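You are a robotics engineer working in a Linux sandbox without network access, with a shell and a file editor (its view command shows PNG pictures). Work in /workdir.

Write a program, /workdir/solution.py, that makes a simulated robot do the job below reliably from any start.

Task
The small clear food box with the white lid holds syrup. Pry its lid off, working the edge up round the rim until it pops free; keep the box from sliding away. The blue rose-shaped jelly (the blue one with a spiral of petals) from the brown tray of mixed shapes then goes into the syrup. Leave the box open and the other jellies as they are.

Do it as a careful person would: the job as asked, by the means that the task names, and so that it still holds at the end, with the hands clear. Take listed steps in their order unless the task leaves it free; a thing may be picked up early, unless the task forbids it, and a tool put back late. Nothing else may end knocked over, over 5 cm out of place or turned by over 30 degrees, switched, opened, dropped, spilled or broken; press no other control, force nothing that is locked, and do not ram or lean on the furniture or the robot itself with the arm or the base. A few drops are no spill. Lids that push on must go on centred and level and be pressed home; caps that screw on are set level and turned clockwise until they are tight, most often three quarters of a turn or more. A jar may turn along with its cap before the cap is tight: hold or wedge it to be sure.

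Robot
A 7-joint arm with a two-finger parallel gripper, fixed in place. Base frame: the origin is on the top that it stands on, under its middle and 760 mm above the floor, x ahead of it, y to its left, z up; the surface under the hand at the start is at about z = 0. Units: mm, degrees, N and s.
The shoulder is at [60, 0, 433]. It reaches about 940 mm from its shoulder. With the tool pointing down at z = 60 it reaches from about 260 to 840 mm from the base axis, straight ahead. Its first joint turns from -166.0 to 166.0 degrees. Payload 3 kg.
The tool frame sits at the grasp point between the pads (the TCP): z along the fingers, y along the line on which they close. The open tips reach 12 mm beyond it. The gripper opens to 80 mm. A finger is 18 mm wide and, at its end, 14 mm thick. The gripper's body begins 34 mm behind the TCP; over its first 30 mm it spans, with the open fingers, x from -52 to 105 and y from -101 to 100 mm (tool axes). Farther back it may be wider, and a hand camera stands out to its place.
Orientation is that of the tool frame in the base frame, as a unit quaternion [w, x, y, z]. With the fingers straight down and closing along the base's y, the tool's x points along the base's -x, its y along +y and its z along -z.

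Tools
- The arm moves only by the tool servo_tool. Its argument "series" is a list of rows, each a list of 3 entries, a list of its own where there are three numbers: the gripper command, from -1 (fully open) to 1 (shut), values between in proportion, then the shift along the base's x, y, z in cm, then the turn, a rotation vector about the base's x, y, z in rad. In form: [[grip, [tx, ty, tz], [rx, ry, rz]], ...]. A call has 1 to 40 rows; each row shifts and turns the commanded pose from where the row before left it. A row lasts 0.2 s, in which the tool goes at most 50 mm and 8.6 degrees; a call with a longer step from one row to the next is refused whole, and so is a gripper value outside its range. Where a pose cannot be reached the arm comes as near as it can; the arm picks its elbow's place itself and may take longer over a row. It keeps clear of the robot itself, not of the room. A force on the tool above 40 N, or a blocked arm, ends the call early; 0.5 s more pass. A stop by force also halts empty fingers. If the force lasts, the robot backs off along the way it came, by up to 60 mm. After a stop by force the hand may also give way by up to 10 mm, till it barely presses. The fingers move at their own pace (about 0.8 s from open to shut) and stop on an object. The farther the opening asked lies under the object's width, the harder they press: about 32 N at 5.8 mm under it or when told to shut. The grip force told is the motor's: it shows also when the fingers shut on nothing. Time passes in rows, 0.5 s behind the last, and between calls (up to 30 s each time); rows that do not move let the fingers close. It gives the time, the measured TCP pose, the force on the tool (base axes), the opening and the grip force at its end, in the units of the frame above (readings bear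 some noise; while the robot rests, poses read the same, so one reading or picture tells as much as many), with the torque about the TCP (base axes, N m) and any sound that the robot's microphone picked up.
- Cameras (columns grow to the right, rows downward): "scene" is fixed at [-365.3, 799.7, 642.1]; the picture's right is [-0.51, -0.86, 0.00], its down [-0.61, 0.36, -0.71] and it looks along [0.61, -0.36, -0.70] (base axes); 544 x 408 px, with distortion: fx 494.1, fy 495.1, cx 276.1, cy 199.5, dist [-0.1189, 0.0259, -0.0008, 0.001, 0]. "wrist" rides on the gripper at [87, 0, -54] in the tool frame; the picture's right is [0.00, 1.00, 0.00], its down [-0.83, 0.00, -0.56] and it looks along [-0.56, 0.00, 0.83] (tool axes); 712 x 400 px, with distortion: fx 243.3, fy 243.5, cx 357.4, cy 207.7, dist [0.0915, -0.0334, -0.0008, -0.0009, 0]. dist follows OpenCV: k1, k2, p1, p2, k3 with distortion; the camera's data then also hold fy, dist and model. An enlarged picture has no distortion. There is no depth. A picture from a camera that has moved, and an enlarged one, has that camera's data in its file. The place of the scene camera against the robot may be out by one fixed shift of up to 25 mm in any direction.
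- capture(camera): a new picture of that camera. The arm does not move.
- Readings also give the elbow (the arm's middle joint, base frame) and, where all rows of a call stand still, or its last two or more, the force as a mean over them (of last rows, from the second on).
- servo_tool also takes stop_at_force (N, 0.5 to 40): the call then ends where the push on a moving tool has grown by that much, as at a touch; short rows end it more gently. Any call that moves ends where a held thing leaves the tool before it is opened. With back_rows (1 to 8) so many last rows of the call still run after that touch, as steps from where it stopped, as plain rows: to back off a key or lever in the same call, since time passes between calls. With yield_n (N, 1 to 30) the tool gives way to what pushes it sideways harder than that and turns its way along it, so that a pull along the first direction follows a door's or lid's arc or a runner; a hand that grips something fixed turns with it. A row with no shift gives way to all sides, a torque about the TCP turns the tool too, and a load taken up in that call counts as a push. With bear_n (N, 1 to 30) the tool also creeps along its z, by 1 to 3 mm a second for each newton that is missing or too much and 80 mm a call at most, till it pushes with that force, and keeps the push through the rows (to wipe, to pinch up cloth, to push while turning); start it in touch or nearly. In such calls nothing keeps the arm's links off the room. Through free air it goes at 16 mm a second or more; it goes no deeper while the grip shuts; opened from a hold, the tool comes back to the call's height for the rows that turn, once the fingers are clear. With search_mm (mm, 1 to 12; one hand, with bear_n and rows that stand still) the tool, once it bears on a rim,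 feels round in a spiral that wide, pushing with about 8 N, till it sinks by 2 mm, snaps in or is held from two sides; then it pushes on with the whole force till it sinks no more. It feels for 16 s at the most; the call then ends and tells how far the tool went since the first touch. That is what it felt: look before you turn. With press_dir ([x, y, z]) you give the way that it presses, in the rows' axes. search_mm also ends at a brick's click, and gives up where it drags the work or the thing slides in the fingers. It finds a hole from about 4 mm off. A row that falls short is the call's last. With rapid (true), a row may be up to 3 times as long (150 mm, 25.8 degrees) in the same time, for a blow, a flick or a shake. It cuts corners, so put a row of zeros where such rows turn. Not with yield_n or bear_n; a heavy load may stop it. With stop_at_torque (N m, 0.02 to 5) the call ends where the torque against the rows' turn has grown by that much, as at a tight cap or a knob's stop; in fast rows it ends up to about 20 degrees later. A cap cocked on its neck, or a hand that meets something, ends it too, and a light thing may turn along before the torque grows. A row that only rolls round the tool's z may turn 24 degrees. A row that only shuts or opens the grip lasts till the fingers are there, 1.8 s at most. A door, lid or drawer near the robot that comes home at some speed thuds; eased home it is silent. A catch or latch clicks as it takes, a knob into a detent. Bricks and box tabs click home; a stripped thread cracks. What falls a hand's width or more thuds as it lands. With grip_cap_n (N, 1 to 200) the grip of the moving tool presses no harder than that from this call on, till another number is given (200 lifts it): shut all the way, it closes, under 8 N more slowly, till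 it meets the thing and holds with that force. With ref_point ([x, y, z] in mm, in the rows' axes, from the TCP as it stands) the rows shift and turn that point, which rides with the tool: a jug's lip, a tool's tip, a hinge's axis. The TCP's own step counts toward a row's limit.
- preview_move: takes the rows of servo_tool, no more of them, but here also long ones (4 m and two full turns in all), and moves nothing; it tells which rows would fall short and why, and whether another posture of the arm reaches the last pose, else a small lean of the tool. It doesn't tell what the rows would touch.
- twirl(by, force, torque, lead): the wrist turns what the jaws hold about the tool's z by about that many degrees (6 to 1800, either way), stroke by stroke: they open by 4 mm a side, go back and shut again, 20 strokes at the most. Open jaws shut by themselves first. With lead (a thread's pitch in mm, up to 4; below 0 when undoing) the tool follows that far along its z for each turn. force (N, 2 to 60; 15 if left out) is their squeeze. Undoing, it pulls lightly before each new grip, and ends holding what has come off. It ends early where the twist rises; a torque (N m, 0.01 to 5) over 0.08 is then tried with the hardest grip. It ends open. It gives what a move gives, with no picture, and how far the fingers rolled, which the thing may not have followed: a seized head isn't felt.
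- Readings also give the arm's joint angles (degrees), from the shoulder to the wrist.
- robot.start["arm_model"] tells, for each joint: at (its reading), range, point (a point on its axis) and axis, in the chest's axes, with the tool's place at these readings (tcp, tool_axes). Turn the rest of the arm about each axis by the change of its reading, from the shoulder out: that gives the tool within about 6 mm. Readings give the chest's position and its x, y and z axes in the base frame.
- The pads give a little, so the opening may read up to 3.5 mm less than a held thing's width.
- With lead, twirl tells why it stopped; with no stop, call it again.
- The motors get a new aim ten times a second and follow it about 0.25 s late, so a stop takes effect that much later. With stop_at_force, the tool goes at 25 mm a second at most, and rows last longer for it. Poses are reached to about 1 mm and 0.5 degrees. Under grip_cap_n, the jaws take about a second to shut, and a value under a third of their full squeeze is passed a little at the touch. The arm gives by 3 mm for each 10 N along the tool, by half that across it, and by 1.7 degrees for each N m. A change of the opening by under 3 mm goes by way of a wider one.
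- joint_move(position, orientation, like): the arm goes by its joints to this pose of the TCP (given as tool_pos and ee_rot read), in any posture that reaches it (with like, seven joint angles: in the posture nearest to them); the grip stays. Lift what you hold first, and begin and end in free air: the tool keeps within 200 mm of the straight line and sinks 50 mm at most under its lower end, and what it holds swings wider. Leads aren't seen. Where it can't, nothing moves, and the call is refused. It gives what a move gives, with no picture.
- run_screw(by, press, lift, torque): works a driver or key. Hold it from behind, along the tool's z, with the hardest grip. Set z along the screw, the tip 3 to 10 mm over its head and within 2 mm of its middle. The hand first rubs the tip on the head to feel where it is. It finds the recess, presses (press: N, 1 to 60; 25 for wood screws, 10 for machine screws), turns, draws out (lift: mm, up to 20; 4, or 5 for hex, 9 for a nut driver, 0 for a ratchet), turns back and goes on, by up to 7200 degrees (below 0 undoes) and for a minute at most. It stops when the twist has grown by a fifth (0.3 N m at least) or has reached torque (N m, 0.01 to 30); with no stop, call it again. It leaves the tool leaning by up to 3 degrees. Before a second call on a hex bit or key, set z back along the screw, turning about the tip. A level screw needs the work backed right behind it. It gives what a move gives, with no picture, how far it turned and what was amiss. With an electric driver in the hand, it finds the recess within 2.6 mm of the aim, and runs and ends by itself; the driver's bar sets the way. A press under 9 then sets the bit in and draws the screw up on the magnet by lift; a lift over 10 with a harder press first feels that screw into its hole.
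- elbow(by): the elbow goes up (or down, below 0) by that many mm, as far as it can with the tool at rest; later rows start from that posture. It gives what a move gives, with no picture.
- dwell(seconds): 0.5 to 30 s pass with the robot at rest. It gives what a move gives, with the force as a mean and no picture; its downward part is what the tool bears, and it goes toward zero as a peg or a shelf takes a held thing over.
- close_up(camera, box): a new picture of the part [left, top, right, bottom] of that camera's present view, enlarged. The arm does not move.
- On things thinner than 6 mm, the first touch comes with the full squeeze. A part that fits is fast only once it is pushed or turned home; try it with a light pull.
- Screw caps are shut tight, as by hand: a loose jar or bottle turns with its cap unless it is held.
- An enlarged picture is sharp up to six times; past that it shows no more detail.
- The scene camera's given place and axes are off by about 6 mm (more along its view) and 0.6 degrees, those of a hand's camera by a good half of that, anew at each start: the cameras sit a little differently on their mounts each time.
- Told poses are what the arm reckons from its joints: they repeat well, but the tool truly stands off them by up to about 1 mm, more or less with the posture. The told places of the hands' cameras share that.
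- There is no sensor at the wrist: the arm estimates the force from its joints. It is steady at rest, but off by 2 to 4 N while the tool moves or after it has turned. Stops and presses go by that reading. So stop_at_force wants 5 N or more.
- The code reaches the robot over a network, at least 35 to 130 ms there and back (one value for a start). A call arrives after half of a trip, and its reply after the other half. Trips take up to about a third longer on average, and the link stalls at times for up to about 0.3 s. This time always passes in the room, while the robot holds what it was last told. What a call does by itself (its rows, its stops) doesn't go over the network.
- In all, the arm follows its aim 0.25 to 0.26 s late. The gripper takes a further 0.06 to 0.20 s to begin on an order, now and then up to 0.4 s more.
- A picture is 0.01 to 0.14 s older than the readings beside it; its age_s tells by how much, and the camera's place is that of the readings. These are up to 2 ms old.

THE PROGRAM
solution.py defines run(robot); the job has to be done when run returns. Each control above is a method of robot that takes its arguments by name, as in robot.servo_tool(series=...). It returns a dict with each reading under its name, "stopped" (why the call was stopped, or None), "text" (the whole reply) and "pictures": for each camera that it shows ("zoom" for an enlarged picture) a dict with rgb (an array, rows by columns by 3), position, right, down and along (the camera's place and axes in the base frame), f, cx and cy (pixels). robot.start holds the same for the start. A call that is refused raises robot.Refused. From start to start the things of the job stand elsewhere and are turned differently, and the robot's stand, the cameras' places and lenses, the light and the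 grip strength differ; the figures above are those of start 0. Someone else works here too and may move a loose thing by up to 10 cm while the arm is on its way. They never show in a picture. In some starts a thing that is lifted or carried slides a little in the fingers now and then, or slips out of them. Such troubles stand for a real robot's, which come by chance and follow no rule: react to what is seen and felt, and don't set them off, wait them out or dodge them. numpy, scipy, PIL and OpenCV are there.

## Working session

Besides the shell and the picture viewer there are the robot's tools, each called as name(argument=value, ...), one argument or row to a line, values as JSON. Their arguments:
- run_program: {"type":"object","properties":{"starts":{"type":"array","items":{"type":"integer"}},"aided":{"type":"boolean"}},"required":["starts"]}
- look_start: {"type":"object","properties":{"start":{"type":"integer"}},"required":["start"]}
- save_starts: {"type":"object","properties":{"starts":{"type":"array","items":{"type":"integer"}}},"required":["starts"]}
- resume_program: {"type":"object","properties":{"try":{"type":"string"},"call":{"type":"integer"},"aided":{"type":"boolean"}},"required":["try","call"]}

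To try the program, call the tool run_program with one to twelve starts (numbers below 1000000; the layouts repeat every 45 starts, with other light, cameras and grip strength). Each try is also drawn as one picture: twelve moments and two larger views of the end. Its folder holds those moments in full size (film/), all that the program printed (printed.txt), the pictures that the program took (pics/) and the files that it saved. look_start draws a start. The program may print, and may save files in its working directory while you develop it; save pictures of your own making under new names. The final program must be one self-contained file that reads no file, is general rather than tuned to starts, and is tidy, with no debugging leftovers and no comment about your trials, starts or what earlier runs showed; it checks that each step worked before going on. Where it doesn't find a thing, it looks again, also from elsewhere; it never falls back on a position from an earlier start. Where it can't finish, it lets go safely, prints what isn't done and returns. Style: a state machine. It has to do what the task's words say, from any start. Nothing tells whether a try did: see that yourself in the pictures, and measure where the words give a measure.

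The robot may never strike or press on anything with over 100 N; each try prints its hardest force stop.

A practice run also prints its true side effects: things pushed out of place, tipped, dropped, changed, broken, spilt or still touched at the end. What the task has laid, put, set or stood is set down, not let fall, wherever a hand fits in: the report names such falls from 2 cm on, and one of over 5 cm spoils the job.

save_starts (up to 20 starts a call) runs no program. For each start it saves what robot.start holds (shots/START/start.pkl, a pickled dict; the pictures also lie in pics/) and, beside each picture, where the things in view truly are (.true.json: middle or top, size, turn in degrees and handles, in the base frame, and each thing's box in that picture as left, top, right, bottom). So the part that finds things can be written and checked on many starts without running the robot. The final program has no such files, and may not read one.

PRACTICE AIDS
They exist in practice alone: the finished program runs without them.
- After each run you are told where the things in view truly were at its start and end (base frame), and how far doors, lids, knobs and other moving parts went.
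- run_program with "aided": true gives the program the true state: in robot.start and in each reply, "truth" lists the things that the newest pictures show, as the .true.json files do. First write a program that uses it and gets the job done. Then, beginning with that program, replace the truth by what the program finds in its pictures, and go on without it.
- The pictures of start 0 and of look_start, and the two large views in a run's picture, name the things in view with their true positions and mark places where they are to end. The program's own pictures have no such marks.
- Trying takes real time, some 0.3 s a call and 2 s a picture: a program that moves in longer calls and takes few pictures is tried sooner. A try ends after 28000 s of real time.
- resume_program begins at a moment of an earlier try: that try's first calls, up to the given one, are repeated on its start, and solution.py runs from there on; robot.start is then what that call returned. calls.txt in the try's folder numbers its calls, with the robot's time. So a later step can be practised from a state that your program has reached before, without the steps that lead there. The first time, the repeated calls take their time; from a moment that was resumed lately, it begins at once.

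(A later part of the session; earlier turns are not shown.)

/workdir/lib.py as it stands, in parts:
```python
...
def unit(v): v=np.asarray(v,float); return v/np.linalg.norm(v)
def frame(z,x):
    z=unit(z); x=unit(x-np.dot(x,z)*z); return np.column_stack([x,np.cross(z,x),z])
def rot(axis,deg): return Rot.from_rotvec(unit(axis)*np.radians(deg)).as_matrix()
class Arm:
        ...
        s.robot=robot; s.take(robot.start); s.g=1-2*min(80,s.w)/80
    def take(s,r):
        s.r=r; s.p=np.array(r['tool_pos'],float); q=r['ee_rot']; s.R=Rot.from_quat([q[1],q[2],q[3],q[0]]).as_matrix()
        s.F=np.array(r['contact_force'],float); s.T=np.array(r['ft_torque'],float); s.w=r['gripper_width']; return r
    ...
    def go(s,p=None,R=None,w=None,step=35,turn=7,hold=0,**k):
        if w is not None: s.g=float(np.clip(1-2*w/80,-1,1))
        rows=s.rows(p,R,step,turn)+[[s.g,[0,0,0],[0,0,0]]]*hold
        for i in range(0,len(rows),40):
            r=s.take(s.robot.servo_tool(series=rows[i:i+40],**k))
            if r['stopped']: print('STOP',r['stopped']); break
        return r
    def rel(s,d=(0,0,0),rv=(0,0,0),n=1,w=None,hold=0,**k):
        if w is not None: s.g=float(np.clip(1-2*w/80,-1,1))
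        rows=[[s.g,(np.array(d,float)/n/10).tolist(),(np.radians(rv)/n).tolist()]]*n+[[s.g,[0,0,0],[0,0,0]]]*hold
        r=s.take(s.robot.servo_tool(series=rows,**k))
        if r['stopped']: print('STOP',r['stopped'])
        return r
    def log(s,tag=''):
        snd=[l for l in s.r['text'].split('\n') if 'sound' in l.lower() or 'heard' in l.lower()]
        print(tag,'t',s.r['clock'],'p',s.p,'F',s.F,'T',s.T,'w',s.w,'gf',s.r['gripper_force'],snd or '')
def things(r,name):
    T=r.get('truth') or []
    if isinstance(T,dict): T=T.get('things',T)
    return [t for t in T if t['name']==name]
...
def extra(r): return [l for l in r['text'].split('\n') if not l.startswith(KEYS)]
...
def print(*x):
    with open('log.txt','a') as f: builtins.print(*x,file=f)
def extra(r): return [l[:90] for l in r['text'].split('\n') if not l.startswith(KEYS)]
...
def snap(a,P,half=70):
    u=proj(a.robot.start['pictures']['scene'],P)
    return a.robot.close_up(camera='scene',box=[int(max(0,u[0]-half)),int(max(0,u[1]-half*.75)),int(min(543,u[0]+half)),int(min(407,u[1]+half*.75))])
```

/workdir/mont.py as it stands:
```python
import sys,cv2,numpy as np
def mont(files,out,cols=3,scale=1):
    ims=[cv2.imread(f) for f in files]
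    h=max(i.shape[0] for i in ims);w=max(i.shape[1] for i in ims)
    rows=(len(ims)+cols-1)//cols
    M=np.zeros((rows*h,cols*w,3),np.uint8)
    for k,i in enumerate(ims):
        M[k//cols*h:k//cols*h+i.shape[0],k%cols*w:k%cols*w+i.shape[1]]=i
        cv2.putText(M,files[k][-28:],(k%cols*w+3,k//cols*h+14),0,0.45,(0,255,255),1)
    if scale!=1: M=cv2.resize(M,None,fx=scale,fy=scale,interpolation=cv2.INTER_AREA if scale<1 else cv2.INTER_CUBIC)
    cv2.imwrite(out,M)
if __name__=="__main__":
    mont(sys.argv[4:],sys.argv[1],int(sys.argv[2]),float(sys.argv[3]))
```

View /workdir/v/a.png

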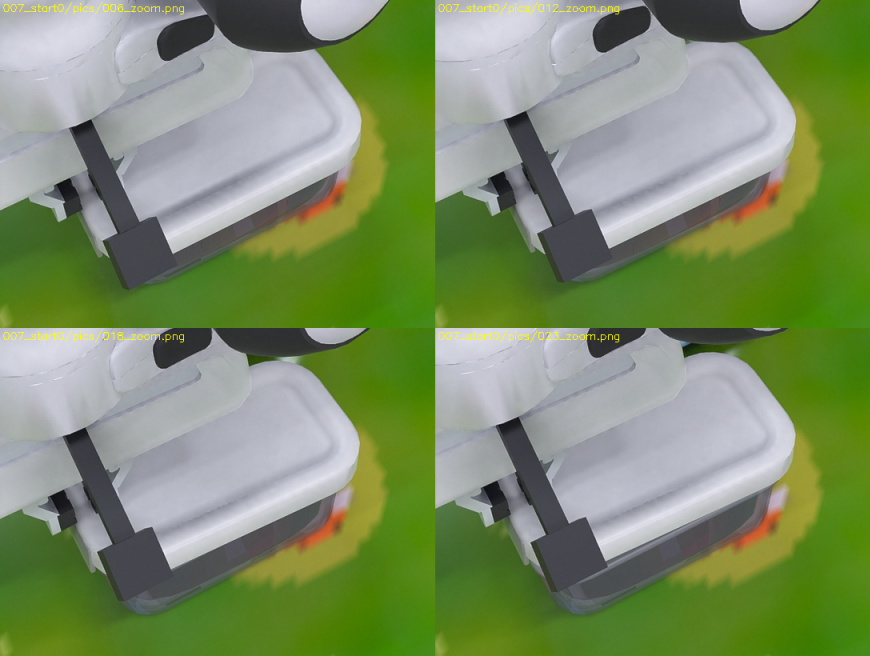

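```bash
cd /workdir; cat >> lib.py <<'E'
def st(a,tag=''):
    o=[]
    for n in('food box','lid'):
        for t in things(a.r,n): o.append(f"{n[-3:]} {t['centre']} {t.get('yaw')} t{t.get('tilt')} z{t.get('foot_top_z')}")
    ex=[e for e in extra(a.r) if not e.startswith(('mean force','stopped in'))]
    F=np.round(a.r.get('mean force',a.F),1)
    print(tag,a.r['clock'],'p',a.p,'F',F,'T',np.round(a.T,1),'w',a.w,'|',' | '.join(o).replace('.0','').replace(', ',','),ex or '')
E
cat > e1.py <<'E'
def run(robot):
    a=Arm(robot)
    b=things(robot.start,'food box')[0]
    c=np.array(b['centre']); c[2]=0
    var={654:'A',615:'B',680:'C'}[int(c[1])]; print(var)
    o={'A':[0,-1,0],'B':[-1,0,0],'C':[-1,-1,0]}[var]; o=unit(o)
    e=c+{'A':[0,-79,0],'B':[-43,0,0],'C':np.array([-21,-57,0])+22*o}[var]
    x=np.cross(o,Z)
    if x@[-1,-.5,0]<0: x=-x
    R=frame(-Z,x)
    a.go(e+Z*110,R,w=30,hold=2)
    a.go(e+Z*85,R,hold=2)
    a.go(e+Z*76.5,R,step=3,hold=2); st(a)
    a.rel(w=0,hold=3); st(a)
    if var=='A':
        a.rel([0,0,4],hold=2); st(a)
        for i in range(4): a.take(robot.dwell(seconds=5)); st(a)
    for i in range(12):
        a.rel([0,0,2],hold=2); st(a)
        if 'pop' in a.r['text']: break
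    a.rel([0,0,12],n=4,hold=2); st(a)
    snap(a,c+Z*50,90)
    a.rel([-110,0,0],n=10,hold=2); st(a)
    snap(a,c+Z*50,90)
    robot.capture(camera='wrist')
    a.rel([0,0,-80],n=20,stop_at_force=5); st(a)
    a.rel(w=30,hold=3); st(a)
    a.rel([0,0,100],n=5); st(a)
    a.go(c+[60,0,160],frame(-Z,np.array([-1.,0,0])))
    robot.capture(camera='wrist')
E
cat lib.py e1.py > solution.py
cat > show.sh <<'E'
# usage: show.sh nruns cols scale
F=""
for d in $(ls -d runs/* | tail -${1:-1}); do echo $d; cat $d/log.txt; F="$F $(ls $d/pics/*.png | tail -n +3)"; done; [ -n "${F// /}" ] && python3 mont.py v/a.png ${2:-3} ${3:-0.8} $F; true
E
```

```text
(no output)
```

run_program(
  starts=[0,1,2],
  aided=true,
)

```text
start 0: the program ran to its end; ended at 56 s after 31 calls; force stops 0; side effects: none; picture: runs/008_start0/film.png
truly, at the start (base frame, mm): food box middle [0.0, 654.0, 30.0], turned -90.0 degrees; rose jelly middle [258.0, 667.0, 13.0]; dessert fork middle [140.0, 518.0, 7.0], turned -88.0 degrees; fork tray middle [151.0, 530.0, 8.0], turned -89.0 degrees; leaf jelly middle [208.0, 400.0, 13.0]; dessert fork middle [163.0, 542.0, 7.0], turned 92.0 degrees; leaf jelly middle [222.0, 364.0, 13.0]; leaf jelly middle [253.0, 423.0, 13.0]; leaf jelly middle [258.0, 386.0, 13.0]; lid middle [0.0, 654.0, 59.0], turned -90.0 degrees; leaf jelly middle [242.0, 334.0, 13.0]; blossom jelly middle [300.0, 439.0, 11.0]; leaf jelly middle [279.0, 358.0, 13.0]; rose jelly middle [257.0, 582.0, 13.0]; leaf jelly middle [255.0, 300.0, 13.0]; blossom jelly middle [315.0, 397.0, 11.0]
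truly, at the end (base frame, mm): food box middle [0.0, 654.0, 30.0], turned -90.0 degrees; rose jelly middle [258.0, 667.0, 13.0]; dessert fork middle [163.0, 542.0, 7.0], turned 92.0 degrees; fork tray middle [151.0, 530.0, 8.0], turned -89.0 degrees; dessert fork middle [140.0, 518.0, 7.0], turned -88.0 degrees; lid middle [-108.0, 675.0, 13.0], turned -90.0 degrees; rose jelly middle [256.0, 623.0, 13.0]; rose jelly middle [257.0, 582.0, 13.0]; star jelly middle [300.0, 665.0, 13.0]; daisy jelly middle [295.0, 705.0, 12.0]; flower jelly middle [300.0, 622.0, 12.0]; daisy jelly middle [300.0, 579.0, 12.0]; swirl jelly middle [342.0, 623.0, 14.0]; heart jelly middle [342.0, 663.0, 12.0]; flower jelly middle [341.0, 713.0, 12.0]; dahlia jelly middle [342.0, 581.0, 13.0]

start 1: the program ran to its end; ended at 24 s after 15 calls; force stops 0; side effects: none; picture: runs/008_start1/film.png
truly, at the start (base frame, mm): food box middle [50.0, 615.0, 30.0], turned -90.0 degrees; rose jelly middle [308.0, 667.0, 13.0]; lid middle [50.0, 615.0, 59.0], turned -90.0 degrees; dessert fork middle [190.0, 518.0, 7.0], turned -88.0 degrees; fork tray middle [201.0, 530.0, 8.0], turned -89.0 degrees; dessert fork middle [213.0, 542.0, 7.0], turned 92.0 degrees
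truly, at the end (base frame, mm): food box middle [49.0, 615.0, 30.0], turned -90.0 degrees; rose jelly middle [308.0, 667.0, 13.0]; dessert fork middle [213.0, 542.0, 7.0], turned 92.0 degrees; fork tray middle [201.0, 530.0, 8.0], turned -89.0 degrees; dessert fork middle [190.0, 518.0, 7.0], turned -88.0 degrees; lid middle [-60.0, 615.0, 13.0], turned -90.0 degrees; rose jelly middle [306.0, 623.0, 13.0]; rose jelly middle [307.0, 582.0, 13.0]; flower jelly middle [350.0, 622.0, 12.0]; daisy jelly middle [350.0, 579.0, 12.0]; star jelly middle [350.0, 665.0, 13.0]; daisy jelly middle [345.0, 705.0, 12.0]; leaf jelly middle [258.0, 400.0, 13.0]; leaf jelly middle [303.0, 423.0, 13.0]; swirl jelly middle [392.0, 623.0, 14.0]; dahlia jelly middle [392.0, 581.0, 13.0]

start 2: the program ran to its end; ended at 24 s after 17 calls; force stops 0; side effects: none; picture: runs/008_start2/film.png
truly, at the start (base frame, mm): food box middle [77.0, 680.0, 30.0], turned -90.0 degrees; rose jelly middle [258.0, 567.0, 13.0]; lid middle [77.0, 680.0, 59.0], turned -90.0 degrees; dessert fork middle [162.0, 442.0, 7.0], turned 92.0 degrees; fork tray middle [151.0, 430.0, 8.0], turned -89.0 degrees; dessert fork middle [140.0, 418.0, 7.0], turned -88.0 degrees; rose jelly middle [256.0, 523.0, 13.0]; rose jelly middle [257.0, 482.0, 13.0]; flower jelly middle [299.0, 522.0, 12.0]; daisy jelly middle [299.0, 479.0, 12.0]; star jelly middle [300.0, 565.0, 13.0]; daisy jelly middle [295.0, 605.0, 12.0]; leaf jelly middle [208.0, 300.0, 13.0]; leaf jelly middle [253.0, 323.0, 13.0]; swirl jelly middle [342.0, 523.0, 14.0]; dahlia jelly middle [342.0, 481.0, 13.0]
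truly, at the end (base frame, mm): food box middle [72.0, 675.0, 30.0], turned -90.0 degrees; rose jelly middle [258.0, 567.0, 13.0]; lid middle [-38.0, 676.0, 13.0], turned -90.0 degrees; daisy jelly middle [295.0, 605.0, 12.0]; rose jelly middle [256.0, 523.0, 13.0]; star jelly middle [300.0, 565.0, 13.0]; flower jelly middle [340.0, 613.0, 12.0]; coin middle [340.0, 735.0, 1.0], turned -10.0 degrees; flower jelly middle [299.0, 522.0, 12.0]; rose jelly middle [257.0, 482.0, 13.0]; heart jelly middle [342.0, 563.0, 12.0]; dessert fork middle [162.0, 442.0, 7.0], turned 92.0 degrees; coin middle [345.0, 812.0, 1.0], turned -50.0 degrees; fork tray middle [151.0, 430.0, 8.0], turned -89.0 degrees; dahlia jelly middle [382.0, 609.0, 13.0]; swirl jelly middle [342.0, 523.0, 14.0]
truly, parts that move: kitchen scale tare button slides from 0 (shut) to 2 (open) mm: -0 at the start, -0 to -0 on the way, -0 at the end
```

```bash
cd /workdir; bash show.sh 3 4 0.6
```

```text
runs/008_start0
A
 5.3 p [ -0.7 575.5  77.7] F [0.3 0.  0.9] T [ 0.1  0.1 -0.1] w 29.7 | box [0,654,30] -90 t0 z[0,61] | lid [0,654,59] -90 t0 z[51,68] 
 6.9 p [ -0.7 575.4  77.7] F [ 0.3 -0.2  1.1] T [ 0.1  0.1 -0. ] w 10.8 | box [0,654,30] -90 t0 z[0,61] | lid [0,654,59] -90 t0 z[51,68] 
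 8.1 p [ -0.8 575.4  81. ] F [-0.4 -0.4 -0.8] T [ 0.   0.1 -0.2] w 10.8 | box [0,654,30] -90 t0 z[0,61] | lid [0,654,63] -90 t0 z[54,72] ['heard: pop']
 13.7 p [ -0.8 575.4  81. ] F [-0.2 -0.2 -0.9] T [ 0.1  0.1 -0. ] w 10.8 | box [0,654,30] -90 t0 z[0,61] | lid [0,654,63] -90 t0 z[54,72] 
 19.2 p [ -0.8 575.4  81. ] F [-0.2 -0.1 -0.6] T [ 0.1  0.2 -0. ] w 10.8 | box [0,654,30] -90 t0 z[0,61] | lid [0,654,63] -90 t0 z[54,72] 
 24.8 p [ -0.8 575.4  81. ] F [-0.1 -0.2 -0.4] T [0.2 0.3 0. ] w 10.8 | box [0,654,30] -90 t0 z[0,61] | lid [0,654,63] -90 t0 z[54,72] 
 30.3 p [ -0.8 575.4  81. ] F [-0.  -0.2 -0.2] T [ 0.1  0.3 -0. ] w 10.8 | box [0,654,30] -90 t0 z[0,61] | lid [0,654,63] -90 t0 z[54,72] 
 31.5 p [ -0.8 575.3  82.9] F [ 0.5 -0.5 -0.8] T [ 0.1  0.2 -0.1] w 10.8 | box [0,654,30] -90 t0 z[0,61] | lid [0,654,65] -90 t0 z[56,74] 
 32.7 p [ -0.7 575.3  84.6] F [ 0.5 -0.7 -0.9] T [ 0.1  0.1 -0.1] w 10.8 | box [0,654,30] -90 t0 z[0,61] | lid [0,654,67] -90 t0 z[58,75] 
 33.9 p [ -0.8 575.6  86.4] F [ 0.5 -1.  -1.2] T [ 0.2  0.  -0.1] w 10.8 | box [0,654,30] -90 t0 z[0,61] | lid [0,654,69] -90 t0 z[60,77] 
 35.0 p [ -0.7 575.4  89. ] F [ 0.8 -1.4 -1.9] T [ 0.2  0.2 -0.1] w 10.8 | box [0,654,30] -90 t0 z[0,61] | lid [0,654,71] -90 t0 z[62,80] 
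 36.2 p [ -0.6 575.4  90.8] F [ 0.9 -1.3 -2. ] T [ 0.2  0.2 -0.1] w 10.8 | box [0,654,30] -90 t0 z[0,61] | lid [0,654,73] -90 t0 z[64,82] 
 37.4 p [ -0.7 575.3  92.7] F [ 0.7 -0.8 -2. ] T [0.2 0.2 0.2] w 10.8 | box [0,654,30] -90 t0 z[0,61] | lid [0,654,75] -90 t0 z[66,83] 
 38.6 p [ -0.4 575.2  94.6] F [ 1.7 -0.4 -2. ] T [-0.   0.3 -0.1] w 10.8 | box [0,654,30] -90 t0 z[0,61] | lid [0,654,77] -90 t0 z[68,85] 
 39.8 p [ -0.6 575.2  97. ] F [ 1.3 -0.5 -1.9] T [0.1 0.2 0. ] w 10.8 | box [0,654,30] -90 t0 z[0,61] | lid [1,654,79] -90 t0 z[70,88] 
 40.9 p [ -0.6 575.1  98.8] F [ 0.9 -0.8 -1.8] T [0.  0.1 0.2] w 10.8 | box [0,654,30] -90 t0 z[0,61] | lid [1,654,81] -90 t0 z[72,89] 
 42.1 p [ -0.5 575.3 100.9] F [ 0.8 -0.1 -1.7] T [ 0.1  0.2 -0. ] w 10.8 | box [0,654,30] -90 t0 z[0,61] | lid [1,654,83] -90 t0 z[74,92] 
 43.3 p [ -0.4 575.5 102.8] F [ 0.8 -0.2 -2. ] T [-0.2  0.1 -0.2] w 10.8 | box [0,654,30] -90 t0 z[0,61] | lid [1,654,85] -90 t0 z[76,93] 
 44.5 p [ -0.5 575.3 105.4] F [ 1.   0.2 -1.8] T [-0.2  0.2 -0.2] w 10.8 | box [0,654,30] -90 t0 z[0,61] | lid [1,654,87] -90 t0 z[79,96] 
 46.2 p [ -0.6 575.7 117.3] F [ 0.7 -0.3 -1.6] T [0.  0.2 0. ] w 10.8 | box [0,654,30] -90 t0 z[0,61] | lid [1,654,99] -90 t0 z[91,108] 
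 49.3 p [-110.6  575.4  117. ] F [ 0.6  0.9 -0.5] T [-0.   0.2  0. ] w 10.8 | box [0,654,30] -90 t0 z[0,61] | lid [-109,654,99] -90 t0 z[91,108] 
STOP stopped in row 5: the held thing left the tool; the commanded pose is now the measured one
 51.0 p [-110.4  575.5  103.9] F [-0.8 -0.7 -0.2] T [ 0.2 -0.2 -0.1] w 0.0 | box [0,654,30] -90 t0 z[0,61] | lid [-108,675,13] -90 t3 z[0,27] 
 52.8 p [-110.4  575.5  103.8] F [-0.8 -0.6 -0.2] T [ 0.2 -0.2 -0.1] w 30.1 | box [0,654,30] -90 t0 z[0,61] | lid [-108,675,13] -90 t3 z[0,27] 
 54.4 p [-110.8  575.1  204. ] F [ 0.4 -0.9 -1. ] T [ 0.3 -0.1  0. ] w 30.1 | box [0,654,30] -90 t0 z[0,61] | lid [-108,675,13] -90 t3 z[0,27] 
runs/008_start1
B
 6.2 p [  6.6 614.9  76.2] F [0.4 2.  2.3] T [-0.2  0.2  0. ] w 30.4 | box [50,615,30] -90 t0 z[0,61] | lid [50,615,59] -90 t0 z[51,68] 
 8.0 p [  7.  615.   76.3] F [1.5 1.8 2.4] T [-0.2  0.2 -0. ] w 10.6 | box [50,615,30] -90 t0 z[0,61] | lid [50,615,59] -90 t0 z[51,68] 
 9.1 p [  6.3 615.5  78.5] F [1.5 1.1 0.3] T [-0.2  0.4 -0. ] w 10.6 | box [49,615,30] -90 t0 z[0,61] | lid [49,616,62] -90 t0 z[53,70] ['heard: pop']
 10.8 p [  6.8 615.   90.4] F [0.9 2.3 1.1] T [-0.1  0.2 -0. ] w 10.6 | box [49,615,30] -90 t0 z[0,61] | lid [49,615,73] -90 t0 z[65,82] 
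 13.8 p [-103.4  614.8   90.5] F [0.9 2.7 1.5] T [0.1 0.3 0. ] w 10.6 | box [49,615,30] -90 t0 z[0,61] | lid [-61,615,74] -90 t0 z[65,82] 
STOP stopped in row 17: the force on the tool changed by as much as was asked; the commanded pose now lies on the row's line, as far along as the tool got
 17.8 p [-103.4  615.4   32.1] F [-2.  -1.3 -0.1] T [-0.  -0.3  0.1] w 10.6 | box [49,615,30] -90 t0 z[0,61] | lid [-61,615,15] -90 t3 z[2,29] 
 19.4 p [-103.4  615.4   32.2] F [-0.9 -1.2 -0.1] T [ 0.1 -0.1  0.1] w 29.8 | box [49,615,30] -90 t0 z[0,61] | lid [-60,615,13] -90 t3 z[0,27] 
 20.9 p [-102.9  615.4  133.3] F [ 0.3 -1.   0.3] T [-0.2  0.  -0.1] w 29.8 | box [49,615,30] -90 t0 z[0,61] | lid [-60,615,13] -90 t3 z[0,27] 
runs/008_start2
C
 5.1 p [ 40.5 607.   76.8] F [-0.3  2.   1.4] T [-0.5 -0.1 -0.2] w 29.8 | box [77,680,30] -90 t0 z[0,61] | lid [77,680,59] -90 t0 z[51,68] 
 6.8 p [ 41.2 607.1  77.3] F [0.2 2.4 2.1] T [-0.4 -0.3 -0.4] w 7.4 | box [73,675,30] -91 t0 z[0,61] | lid [73,675,59] -91 t0 z[51,68] 
 8.0 p [ 40.5 607.2  77.6] F [-1.4  0.1 -1.1] T [-0.3 -0.3 -0.2] w 7.4 | box [72,674,31] -91 t0 z[0,61] | lid [72,675,60] -91 t0 z[51,68] 
 9.2 p [ 41.  607.1  79.5] F [-0.2  1.3 -3.4] T [-0.4 -0.2 -0.2] w 7.4 | box [72,674,31] -90 t1 z[0,63] | lid [72,675,60] -90 t1 z[50,70] 
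 10.3 p [ 40.7 607.7  83. ] F [-0.2  0.6 -1.4] T [-0.3 -0.1 -0.1] w 7.4 | box [72,675,30] -90 t0 z[0,61] | lid [71,675,64] -90 t1 z[53,74] ['heard: pop']
 12.1 p [ 40.6 607.9  94.7] F [-0.1  0.6 -1.6] T [-0.2 -0.  -0.1] w 7.4 | box [72,675,30] -90 t0 z[0,61] | lid [71,675,75] -90 t1 z[65,86] 
 15.1 p [-69.8 607.5  95.5] F [ 1.   1.2 -0. ] T [-0.2  0.1 -0.1] w 7.4 | box [72,675,30] -90 t0 z[0,61] | lid [-39,675,76] -90 t1 z[66,87] 
STOP stopped in row 17: the force on the tool changed by as much as was asked; the commanded pose now lies on the row's line, as far along as the tool got
 19.1 p [-69.  607.6  35.6] F [-0.6 -1.   2.4] T [-0.  -0.   0.2] w 7.4 | box [72,675,30] -90 t0 z[0,61] | lid [-38,675,16] -90 t2 z[5,27] 
 20.7 p [-68.8 607.6  36.7] F [-0.7 -0.4  1.6] T [-0.1 -0.1  0.2] w 30.4 | box [72,675,30] -90 t0 z[0,61] | lid [-38,676,13] -90 t3 z[0,27] 
 22.4 p [-69.5 607.6 136. ] F [-1.9 -2.   0.1] T [ 0.1 -0.2  0.1] w 30.4 | box [72,675,30] -90 t0 z[0,61] | lid [-38,676,13] -90 t3 z[0,27] 
```

View /workdir/v/a.png

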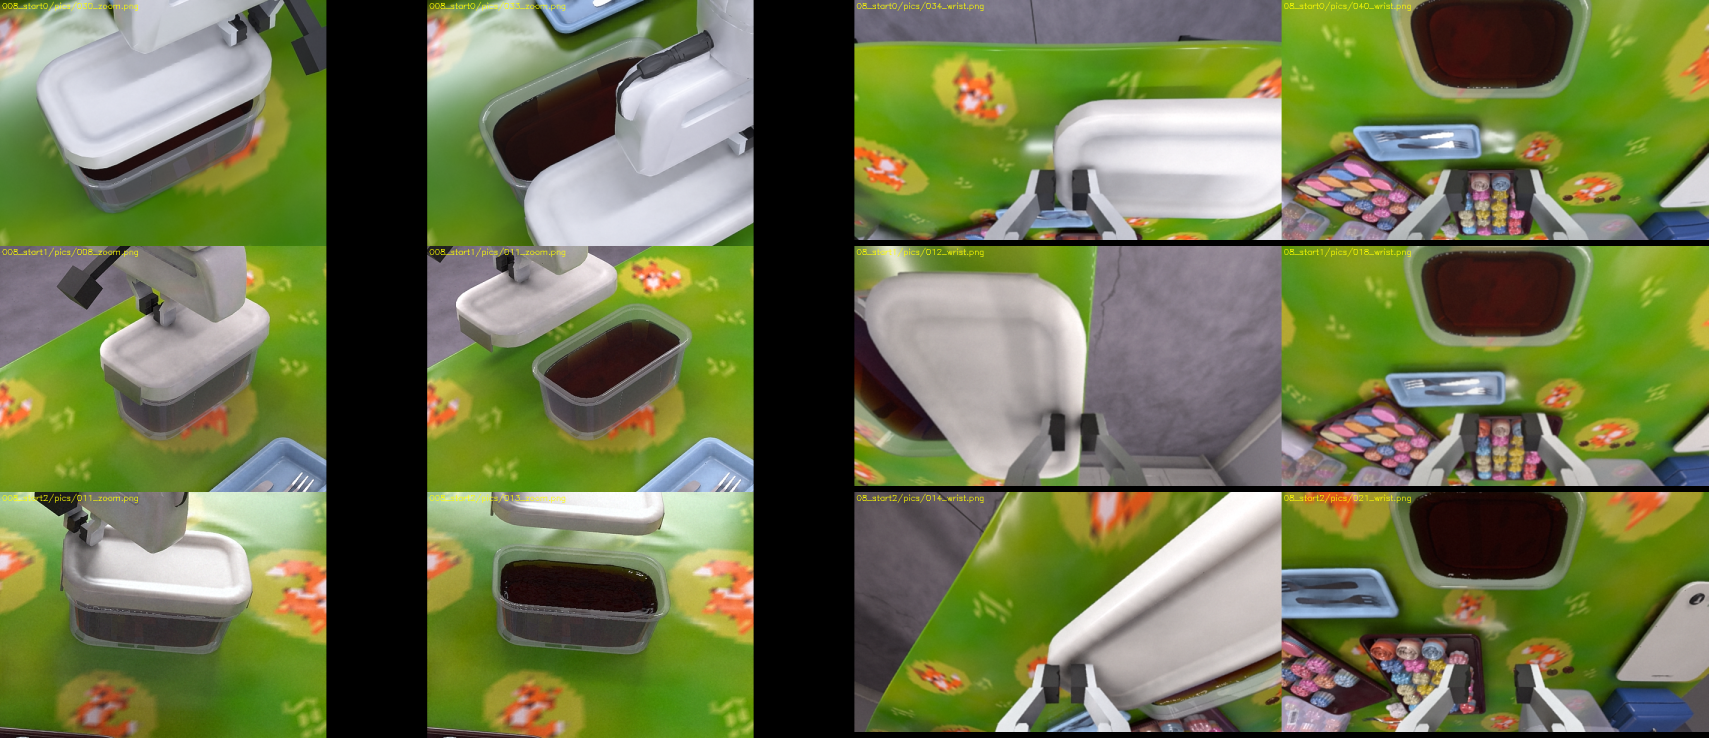

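```bash
cd /workdir; cat >> lib.py <<'E'
def sj(a,tag='',near=None,rad=70):
    o=[f"{t['name'][:6]} {t['centre']} {t.get('top_z','')}" for t in a.r['truth'] if near is None or np.linalg.norm(np.array(t['centre'][:2])-near[:2])<rad]
    ex=[e for e in extra(a.r) if not e.startswith(('mean force','stopped in'))]
    print(tag,a.r['clock'],'p',a.p,'F',np.round(a.r.get('mean force',a.F),1),'w',a.w,'gf',a.r['gripper_force'],'|',' | '.join(o).replace('.0','').replace(', ',','),ex or '')
E
cat > e1.py <<'E'
def run(robot):
    a=Arm(robot)
    b=things(robot.start,'food box')[0]
    j=np.array(things(robot.start,'rose jelly')[0]['centre']); j[2]=0
    c=np.array(b['centre']); c[2]=0
    S=robot.start['pictures']['scene']
    P=np.array([300,540,330.]); v=unit(P-S['position'])
    R=frame(np.cross(v,np.cross(v,Z)),v)
    a.go(P,R,w=44,hold=2); snap(a,P+Z*15,50); print(a.p,a.R)
    a.go(P,R@rot(Z,-90),w=44,hold=2); snap(a,P+Z*15,50);print(a.p,a.R)
    e=c+[-43,0,0]
    R=frame(-Z,np.array([0,-1.,0]))
    a.go(e+Z*110,R,w=30,hold=2)
    a.go(e+Z*85,R,hold=2)
    a.go(e+Z*70,R,step=1,stop_at_force=5); st(a)
    a.rel(w=0,hold=3); st(a)
    for i in range(12):
        a.rel([0,0,1],n=5); st(a)
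        if 'pop' in a.r['text']: break
    a.go(e+Z*90,step=3); st(a)
    a.rel([-110,0,0],n=10)
    a.rel([0,0,-80],n=20,stop_at_force=5); st(a)
    a.rel(w=30,hold=3); st(a)
    a.rel([0,0,100],n=5)
    d=unit([1,-1.1,0]); R=frame(-Z,np.cross(d,Z))
    a.go(j+Z*100,R,w=46,hold=2); robot.capture(camera='wrist')
    a.go(j+Z*45,R,hold=2); a.go(j+Z*43,R,hold=2); a.take(robot.capture(camera='wrist')); sj(a,'',j)
    a.go(j+Z*29,R,step=2,hold=2,stop_at_force=5); sj(a,'',j); snap(a,j+Z*20,50)
    a.rel(w=0,hold=3,grip_cap_n=6); sj(a,'',j)
    a.rel(hold=3); sj(a,'',j);robot.capture(camera='wrist')
    a.rel([0,0,40],n=8); sj(a,'',j)
    a.rel([0,0,40],n=4); sj(a,'',j);snap(a,a.p,50)
    R=frame(-Z,np.array([-1.,0,0]))
    a.go(c+Z*105,R,step=20,hold=2); a.take(robot.capture(camera='wrist'));sj(a,'',c)
    for z in (70,50,35):
        a.go(c+Z*z,R,step=4,hold=2,stop_at_force=5);sj(a,'',c)
    snap(a,c+Z*50,70)
    a.rel(w=48,hold=3);sj(a,'',c)
    a.rel(hold=3);sj(a,'',c)
    a.rel([0,0,50],n=12);sj(a,'',c)
    a.rel([0,0,50],n=3);a.take(robot.capture(camera='wrist'));sj(a,'',c)
    a.take(robot.dwell(seconds=5));sj(a,'',c)
    snap(a,c+Z*50,70)
E
cat lib.py e1.py > solution.py
```

```text
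(no output)
```

run_program(
  starts=[2],
  aided=true,
)

```text
start 2: the program crashed; ended at 39 s after 22 calls; force stops 0; side effects: none; picture: runs/009_start2/film.png
truly, at the start (base frame, mm): food box middle [77.0, 680.0, 30.0], turned -90.0 degrees; rose jelly middle [258.0, 567.0, 13.0]; lid middle [77.0, 680.0, 59.0], turned -90.0 degrees; dessert fork middle [162.0, 442.0, 7.0], turned 92.0 degrees; fork tray middle [151.0, 430.0, 8.0], turned -89.0 degrees; dessert fork middle [140.0, 418.0, 7.0], turned -88.0 degrees; rose jelly middle [256.0, 523.0, 13.0]; rose jelly middle [257.0, 482.0, 13.0]; flower jelly middle [299.0, 522.0, 12.0]; daisy jelly middle [299.0, 479.0, 12.0]; star jelly middle [300.0, 565.0, 13.0]; daisy jelly middle [295.0, 605.0, 12.0]; leaf jelly middle [208.0, 300.0, 13.0]; leaf jelly middle [253.0, 323.0, 13.0]; swirl jelly middle [342.0, 523.0, 14.0]; dahlia jelly middle [342.0, 481.0, 13.0]
truly, at the end (base frame, mm): food box middle [77.0, 680.0, 30.0], turned -90.0 degrees; rose jelly middle [258.0, 567.0, 13.0]; star jelly middle [300.0, 565.0, 13.0]; rose jelly middle [256.0, 523.0, 13.0]; daisy jelly middle [295.0, 605.0, 12.0]; flower jelly middle [299.0, 522.0, 12.0]; rose jelly middle [257.0, 482.0, 13.0]; heart jelly middle [342.0, 563.0, 12.0]; swirl jelly middle [342.0, 523.0, 14.0]; flower jelly middle [340.0, 613.0, 12.0]; daisy jelly middle [299.0, 479.0, 12.0]; flower tray middle [368.0, 551.0, 9.0], turned -89.0 degrees; dahlia jelly middle [342.0, 481.0, 13.0]; star jelly middle [384.0, 565.0, 13.0]; dahlia jelly middle [382.0, 609.0, 13.0]; flower jelly middle [385.0, 522.0, 12.0]
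truly, parts that move: kitchen scale tare button slides from 0 (shut) to 2 (open) mm: -0 at the start, -0 to -0 on the way, -0 at the end
Traceback (most recent call last):
  File "solution.py", line 97, in run
    a.go(j+Z*45,R,hold=2); a.go(j+Z*43,R,hold=2); a.take(robot.capture(camera='wrist')); sj(a,'',j)
                                                  ~~~~~~^^^^^^^^^^^^^^^^^^^^^^^^^^^^^^^
  File "solution.py", line 13, in take
    s.r=r; s.p=np.array(r['tool_pos'],float); q=r['ee_rot']; s.R=Rot.from_quat([q[1],q[2],q[3],q[0]]).as_matrix()
                        ~^^^^^^^^^^^^
KeyError: 'tool_pos'
```

```bash
cd /workdir; bash show.sh 1 3 0.8
```

```text
runs/009_start2
[300.  540.5 330.8] [[-0.78 -0.07  0.62]
 [-0.05  1.    0.05]
 [-0.63  0.   -0.78]]
[299.7 540.  328.5] [[ 0.07 -0.78  0.62]
 [-1.   -0.06  0.04]
 [ 0.   -0.62 -0.78]]
STOP stopped in row 12: the force on the tool changed by as much as was asked; the commanded pose now lies on the row's line, as far along as the tool got
 13.2 p [ 33.6 680.   76.4] F [-0.6  0.2  1.8] T [-0.1 -0.   0. ] w 29.8 | box [77,680,30] -90 t0 z[0,61] | lid [77,680,59] -90 t0 z[51,68] 
 15.0 p [ 33.8 680.   76.5] F [0.1 0.4 1.2] T [-0.1  0.  -0. ] w 10.8 | box [77,680,30] -90 t0 z[0,61] | lid [77,680,59] -90 t0 z[51,68] 
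 17.3 p [ 33.9 679.6  76.8] F [-0.4  0.4 -0.7] T [-0.1  0.   0. ] w 10.8 | box [77,680,30] -90 t0 z[0,61] | lid [77,680,60] -90 t0 z[51,68] 
 18.9 p [ 34.1 679.8  77.2] F [-0.5  0.4 -1.2] T [-0.1  0.1  0. ] w 10.8 | box [77,680,31] -90 t1 z[0,61] | lid [77,680,60] -90 t1 z[51,69] 
 20.4 p [ 34.1 680.1  78.5] F [-1.2  0.4 -3.5] T [-0.   0.   0.1] w 10.8 | box [76,680,31] -90 t1 z[0,63] | lid [77,680,60] -90 t1 z[51,70] 
 22.8 p [ 33.6 680.3  80. ] F [-2.7 -1.4  0.7] T [ 0.1 -0.2 -0. ] w 10.8 | box [76,680,30] -90 t0 z[0,61] | lid [77,680,62] -90 t1 z[53,72] ['heard: pop']
 24.1 p [ 34.7 679.6  90.2] F [-0.3 -1.7 -1.9] T [ 0.1  0.1 -0. ] w 10.8 | box [77,680,30] -90 t0 z[0,61] | lid [78,679,73] -90 t1 z[63,82] 
STOP stopped in row 16: the force on the tool changed by as much as was asked; the commanded pose now lies on the row's line, as far along as the tool got
 30.4 p [-75.7 679.6  35.8] F [-1.4  0.3  1.7] T [-0.1 -0.2  0.1] w 10.8 | box [77,680,30] -90 t0 z[0,61] | lid [-32,680,19] -90 t1 z[9,29] 
 31.9 p [-75.8 679.6  35.8] F [-1.2  0.2  1.9] T [-0.1 -0.2  0.1] w 29.8 | box [77,680,30] -90 t0 z[0,61] | lid [-32,679,13] -90 t3 z[0,27] 
```

View /workdir/v/a.png

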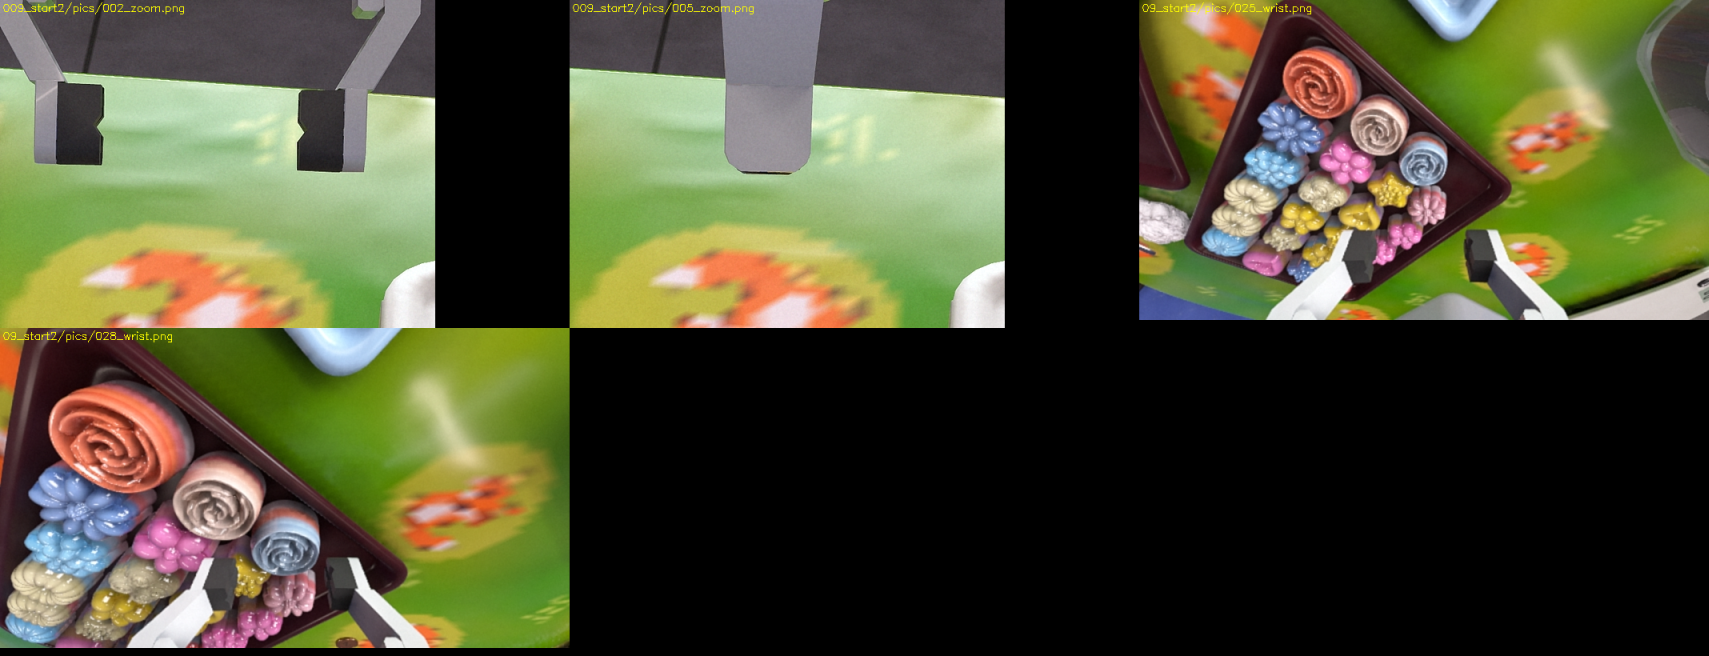

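```bash
cd /workdir; sed -i "s/    def take(s,r):/    def take(s,r):\n        if 'tool_pos' not in r: r={**s.r,**r}/" lib.py
cat > e1.py <<'E'
def run(robot):
    a=Arm(robot); a.g=1-2*46/80
    j=np.array([258,567,0.]); c=np.array([77,680,0.]); R=a.R
    robot.start['pictures']['scene']=robot.capture(camera='scene')['pictures']['scene']
    a.take(robot.capture(camera='wrist')); sj(a,'',j)
    a.go(j+Z*29,R,step=2,hold=2,stop_at_force=5); sj(a,'',j); snap(a,j+Z*20,50)
    a.rel(w=0,hold=3,grip_cap_n=6); sj(a,'',j)
    a.rel(hold=3); sj(a,'',j);robot.capture(camera='wrist')
    a.rel([0,0,40],n=8); sj(a,'',j)
    a.rel([0,0,40],n=4); sj(a,'',j);snap(a,a.p,50)
    R=frame(-Z,np.array([-1.,0,0]))
    a.go(c+Z*105,R,step=20,hold=2); a.take(robot.capture(camera='wrist'));sj(a,'',c)
    for z in (70,50,35):
        a.go(c+Z*z,R,step=4,hold=2,stop_at_force=5);sj(a,'',c)
    snap(a,c+Z*50,70)
    a.rel(w=48,hold=3);sj(a,'',c)
    a.rel(hold=3);sj(a,'',c)
    a.rel([0,0,50],n=12);sj(a,'',c)
    a.rel([0,0,50],n=3);a.take(robot.capture(camera='wrist'));sj(a,'',c)
    a.take(robot.dwell(seconds=5));sj(a,'',c)
    snap(a,c+Z*50,70)
E
cat lib.py e1.py > solution.py; tail -3 runs/009_start2/calls.txt
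```

```text
20 38.1 s servo_tool
21 39.2 s servo_tool
22 39.3 s capture
```

resume_program(
  try="009_start2",
  call=21,
  aided=true,
)

```text
start 2: the program ran to its end; ended at 72 s after 23 calls; force stops 0; side effects: none; picture: runs/010_start2/film.png
truly, at the start (base frame, mm): food box middle [77.0, 680.0, 30.0], turned -90.0 degrees; rose jelly middle [258.0, 567.0, 13.0]; lid middle [77.0, 680.0, 59.0], turned -90.0 degrees; dessert fork middle [162.0, 442.0, 7.0], turned 92.0 degrees; fork tray middle [151.0, 430.0, 8.0], turned -89.0 degrees; dessert fork middle [140.0, 418.0, 7.0], turned -88.0 degrees; rose jelly middle [256.0, 523.0, 13.0]; rose jelly middle [257.0, 482.0, 13.0]; flower jelly middle [299.0, 522.0, 12.0]; daisy jelly middle [299.0, 479.0, 12.0]; star jelly middle [300.0, 565.0, 13.0]; daisy jelly middle [295.0, 605.0, 12.0]; leaf jelly middle [208.0, 300.0, 13.0]; leaf jelly middle [253.0, 323.0, 13.0]; swirl jelly middle [342.0, 523.0, 14.0]; dahlia jelly middle [342.0, 481.0, 13.0]
truly, at the end (base frame, mm): food box middle [77.0, 680.0, 30.0], turned -90.0 degrees; lid middle [-32.0, 679.0, 13.0], turned -90.0 degrees; daisy jelly middle [295.0, 605.0, 12.0]; rose jelly middle [256.0, 523.0, 13.0]; star jelly middle [300.0, 565.0, 13.0]; dessert fork middle [162.0, 442.0, 7.0], turned 92.0 degrees; fork tray middle [151.0, 430.0, 8.0], turned -89.0 degrees; rose jelly middle [257.0, 482.0, 13.0]; flower jelly middle [341.0, 613.0, 12.0]; flower jelly middle [299.0, 522.0, 12.0]; coin middle [340.0, 735.0, 1.0], turned -10.0 degrees; dessert fork middle [140.0, 418.0, 7.0], turned -88.0 degrees; heart jelly middle [342.0, 563.0, 12.0]; kitchen scale tare button middle [149.0, 965.0, 19.0], slid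 to -0.0 (shut 0.0, open 2.0); daisy jelly middle [300.0, 479.0, 12.0]; coin middle [345.0, 812.0, 1.0], turned -50.0 degrees
truly, parts that move: kitchen scale tare button slides from 0 (shut) to 2 (open) mm: -0 at the start, -0 to -0 on the way, -0 at the end
```

```bash
cd /workdir; bash show.sh 1 3 0.8
```

```text
runs/010_start2
 39.2 p [258.  566.3  43.8] F [-1.1 -0.1  1.1] w 46.0 gf 0.0 | rose j [258,567,13] 27 | star j [300,565,13] 27 | rose j [256,523,13] 27 | daisy  [295,605,12] 25 | flower [299,522,12] 27 ['taken']
 41.9 p [258.2 567.7  29.2] F [-1.1  0.1  2.6] w 46.0 gf 0.0 | rose j [258,567,13] 27 | star j [300,565,13] 26 | rose j [256,523,13] 27 | daisy  [295,606,12] 25 | flower [299,522,12] 27 
 44.8 p [258.7 567.7  29. ] F [-1.1  1.1  2.9] w 31.7 gf 4.3 | rose j [258,566,13] 28 | star j [300,565,13] 27 | rose j [256,523,13] 27 | daisy  [295,605,12] 25 | flower [299,522,12] 27 
 46.1 p [258.7 567.7  29. ] F [-1.6  1.8  3.4] w 31.7 gf 4.3 | rose j [258,566,13] 28 | star j [300,565,13] 27 | rose j [256,523,13] 27 | daisy  [295,605,12] 25 | flower [299,522,12] 27 
 48.4 p [257.8 567.6  68.8] F [ 1.1  0.5 -0.5] w 27.9 gf 4.7 | rose j [257,566,50] 65 | star j [300,565,13] 27 | rose j [256,523,13] 27 | daisy  [295,605,12] 25 | flower [299,522,12] 27 
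 49.7 p [258.2 567.4 108.5] F [ 0.3 -1.  -0.9] w 27.7 gf 4.9 | rose j [258,566,90] 105 | star j [300,565,13] 27 | rose j [256,523,13] 27 | daisy  [295,605,12] 25 | flower [299,522,12] 27 
 52.9 p [ 76.7 679.5 105.6] F [-0.1  0.2 -0.7] w 27.7 gf 4.5 | food b [77,680,30]  | rose j [76,679,87] 102 ['taken']
 55.8 p [ 76.7 680.8  69.3] F [0.2 0.8 0.3] w 27.7 gf 4.6 | food b [77,680,30]  | rose j [76,681,50] 65 
 57.7 p [ 76.9 679.5  49.8] F [-1.6  0.2  1.2] w 27.7 gf 4.6 | food b [77,680,30]  | rose j [76,679,31] 46 
 59.5 p [ 76.9 680.2  35.5] F [-1.4 -0.7  0.1] w 27.7 gf 4.5 | food b [77,680,30]  | rose j [76,680,16] 32 
 61.1 p [ 76.9 680.2  35.6] F [-1.3 -0.9  0.1] w 47.9 gf 0.1 | food b [77,680,30]  | rose j [75,679,14] 28 
 62.5 p [ 76.9 680.1  35.6] F [-1.4 -0.9  0.3] w 47.9 gf 0.1 | food b [77,680,30]  | rose j [75,679,14] 28 
 65.4 p [ 76.9 680.   85.6] F [ 0.5  0.5 -2.2] w 47.9 gf 0.1 | food b [77,680,30]  | rose j [75,679,14] 28 
 66.6 p [ 76.8 679.5 135.7] F [ 1.9 -0.9 -0.4] w 47.9 gf 0.2 | food b [77,680,30]  | rose j [75,679,14] 28 ['taken']
 72.2 p [ 76.8 679.8 135.9] F [ 1.7 -1.1  0.4] w 47.9 gf 0.0 | food b [77,680,30]  | rose j [75,679,14] 28 
```

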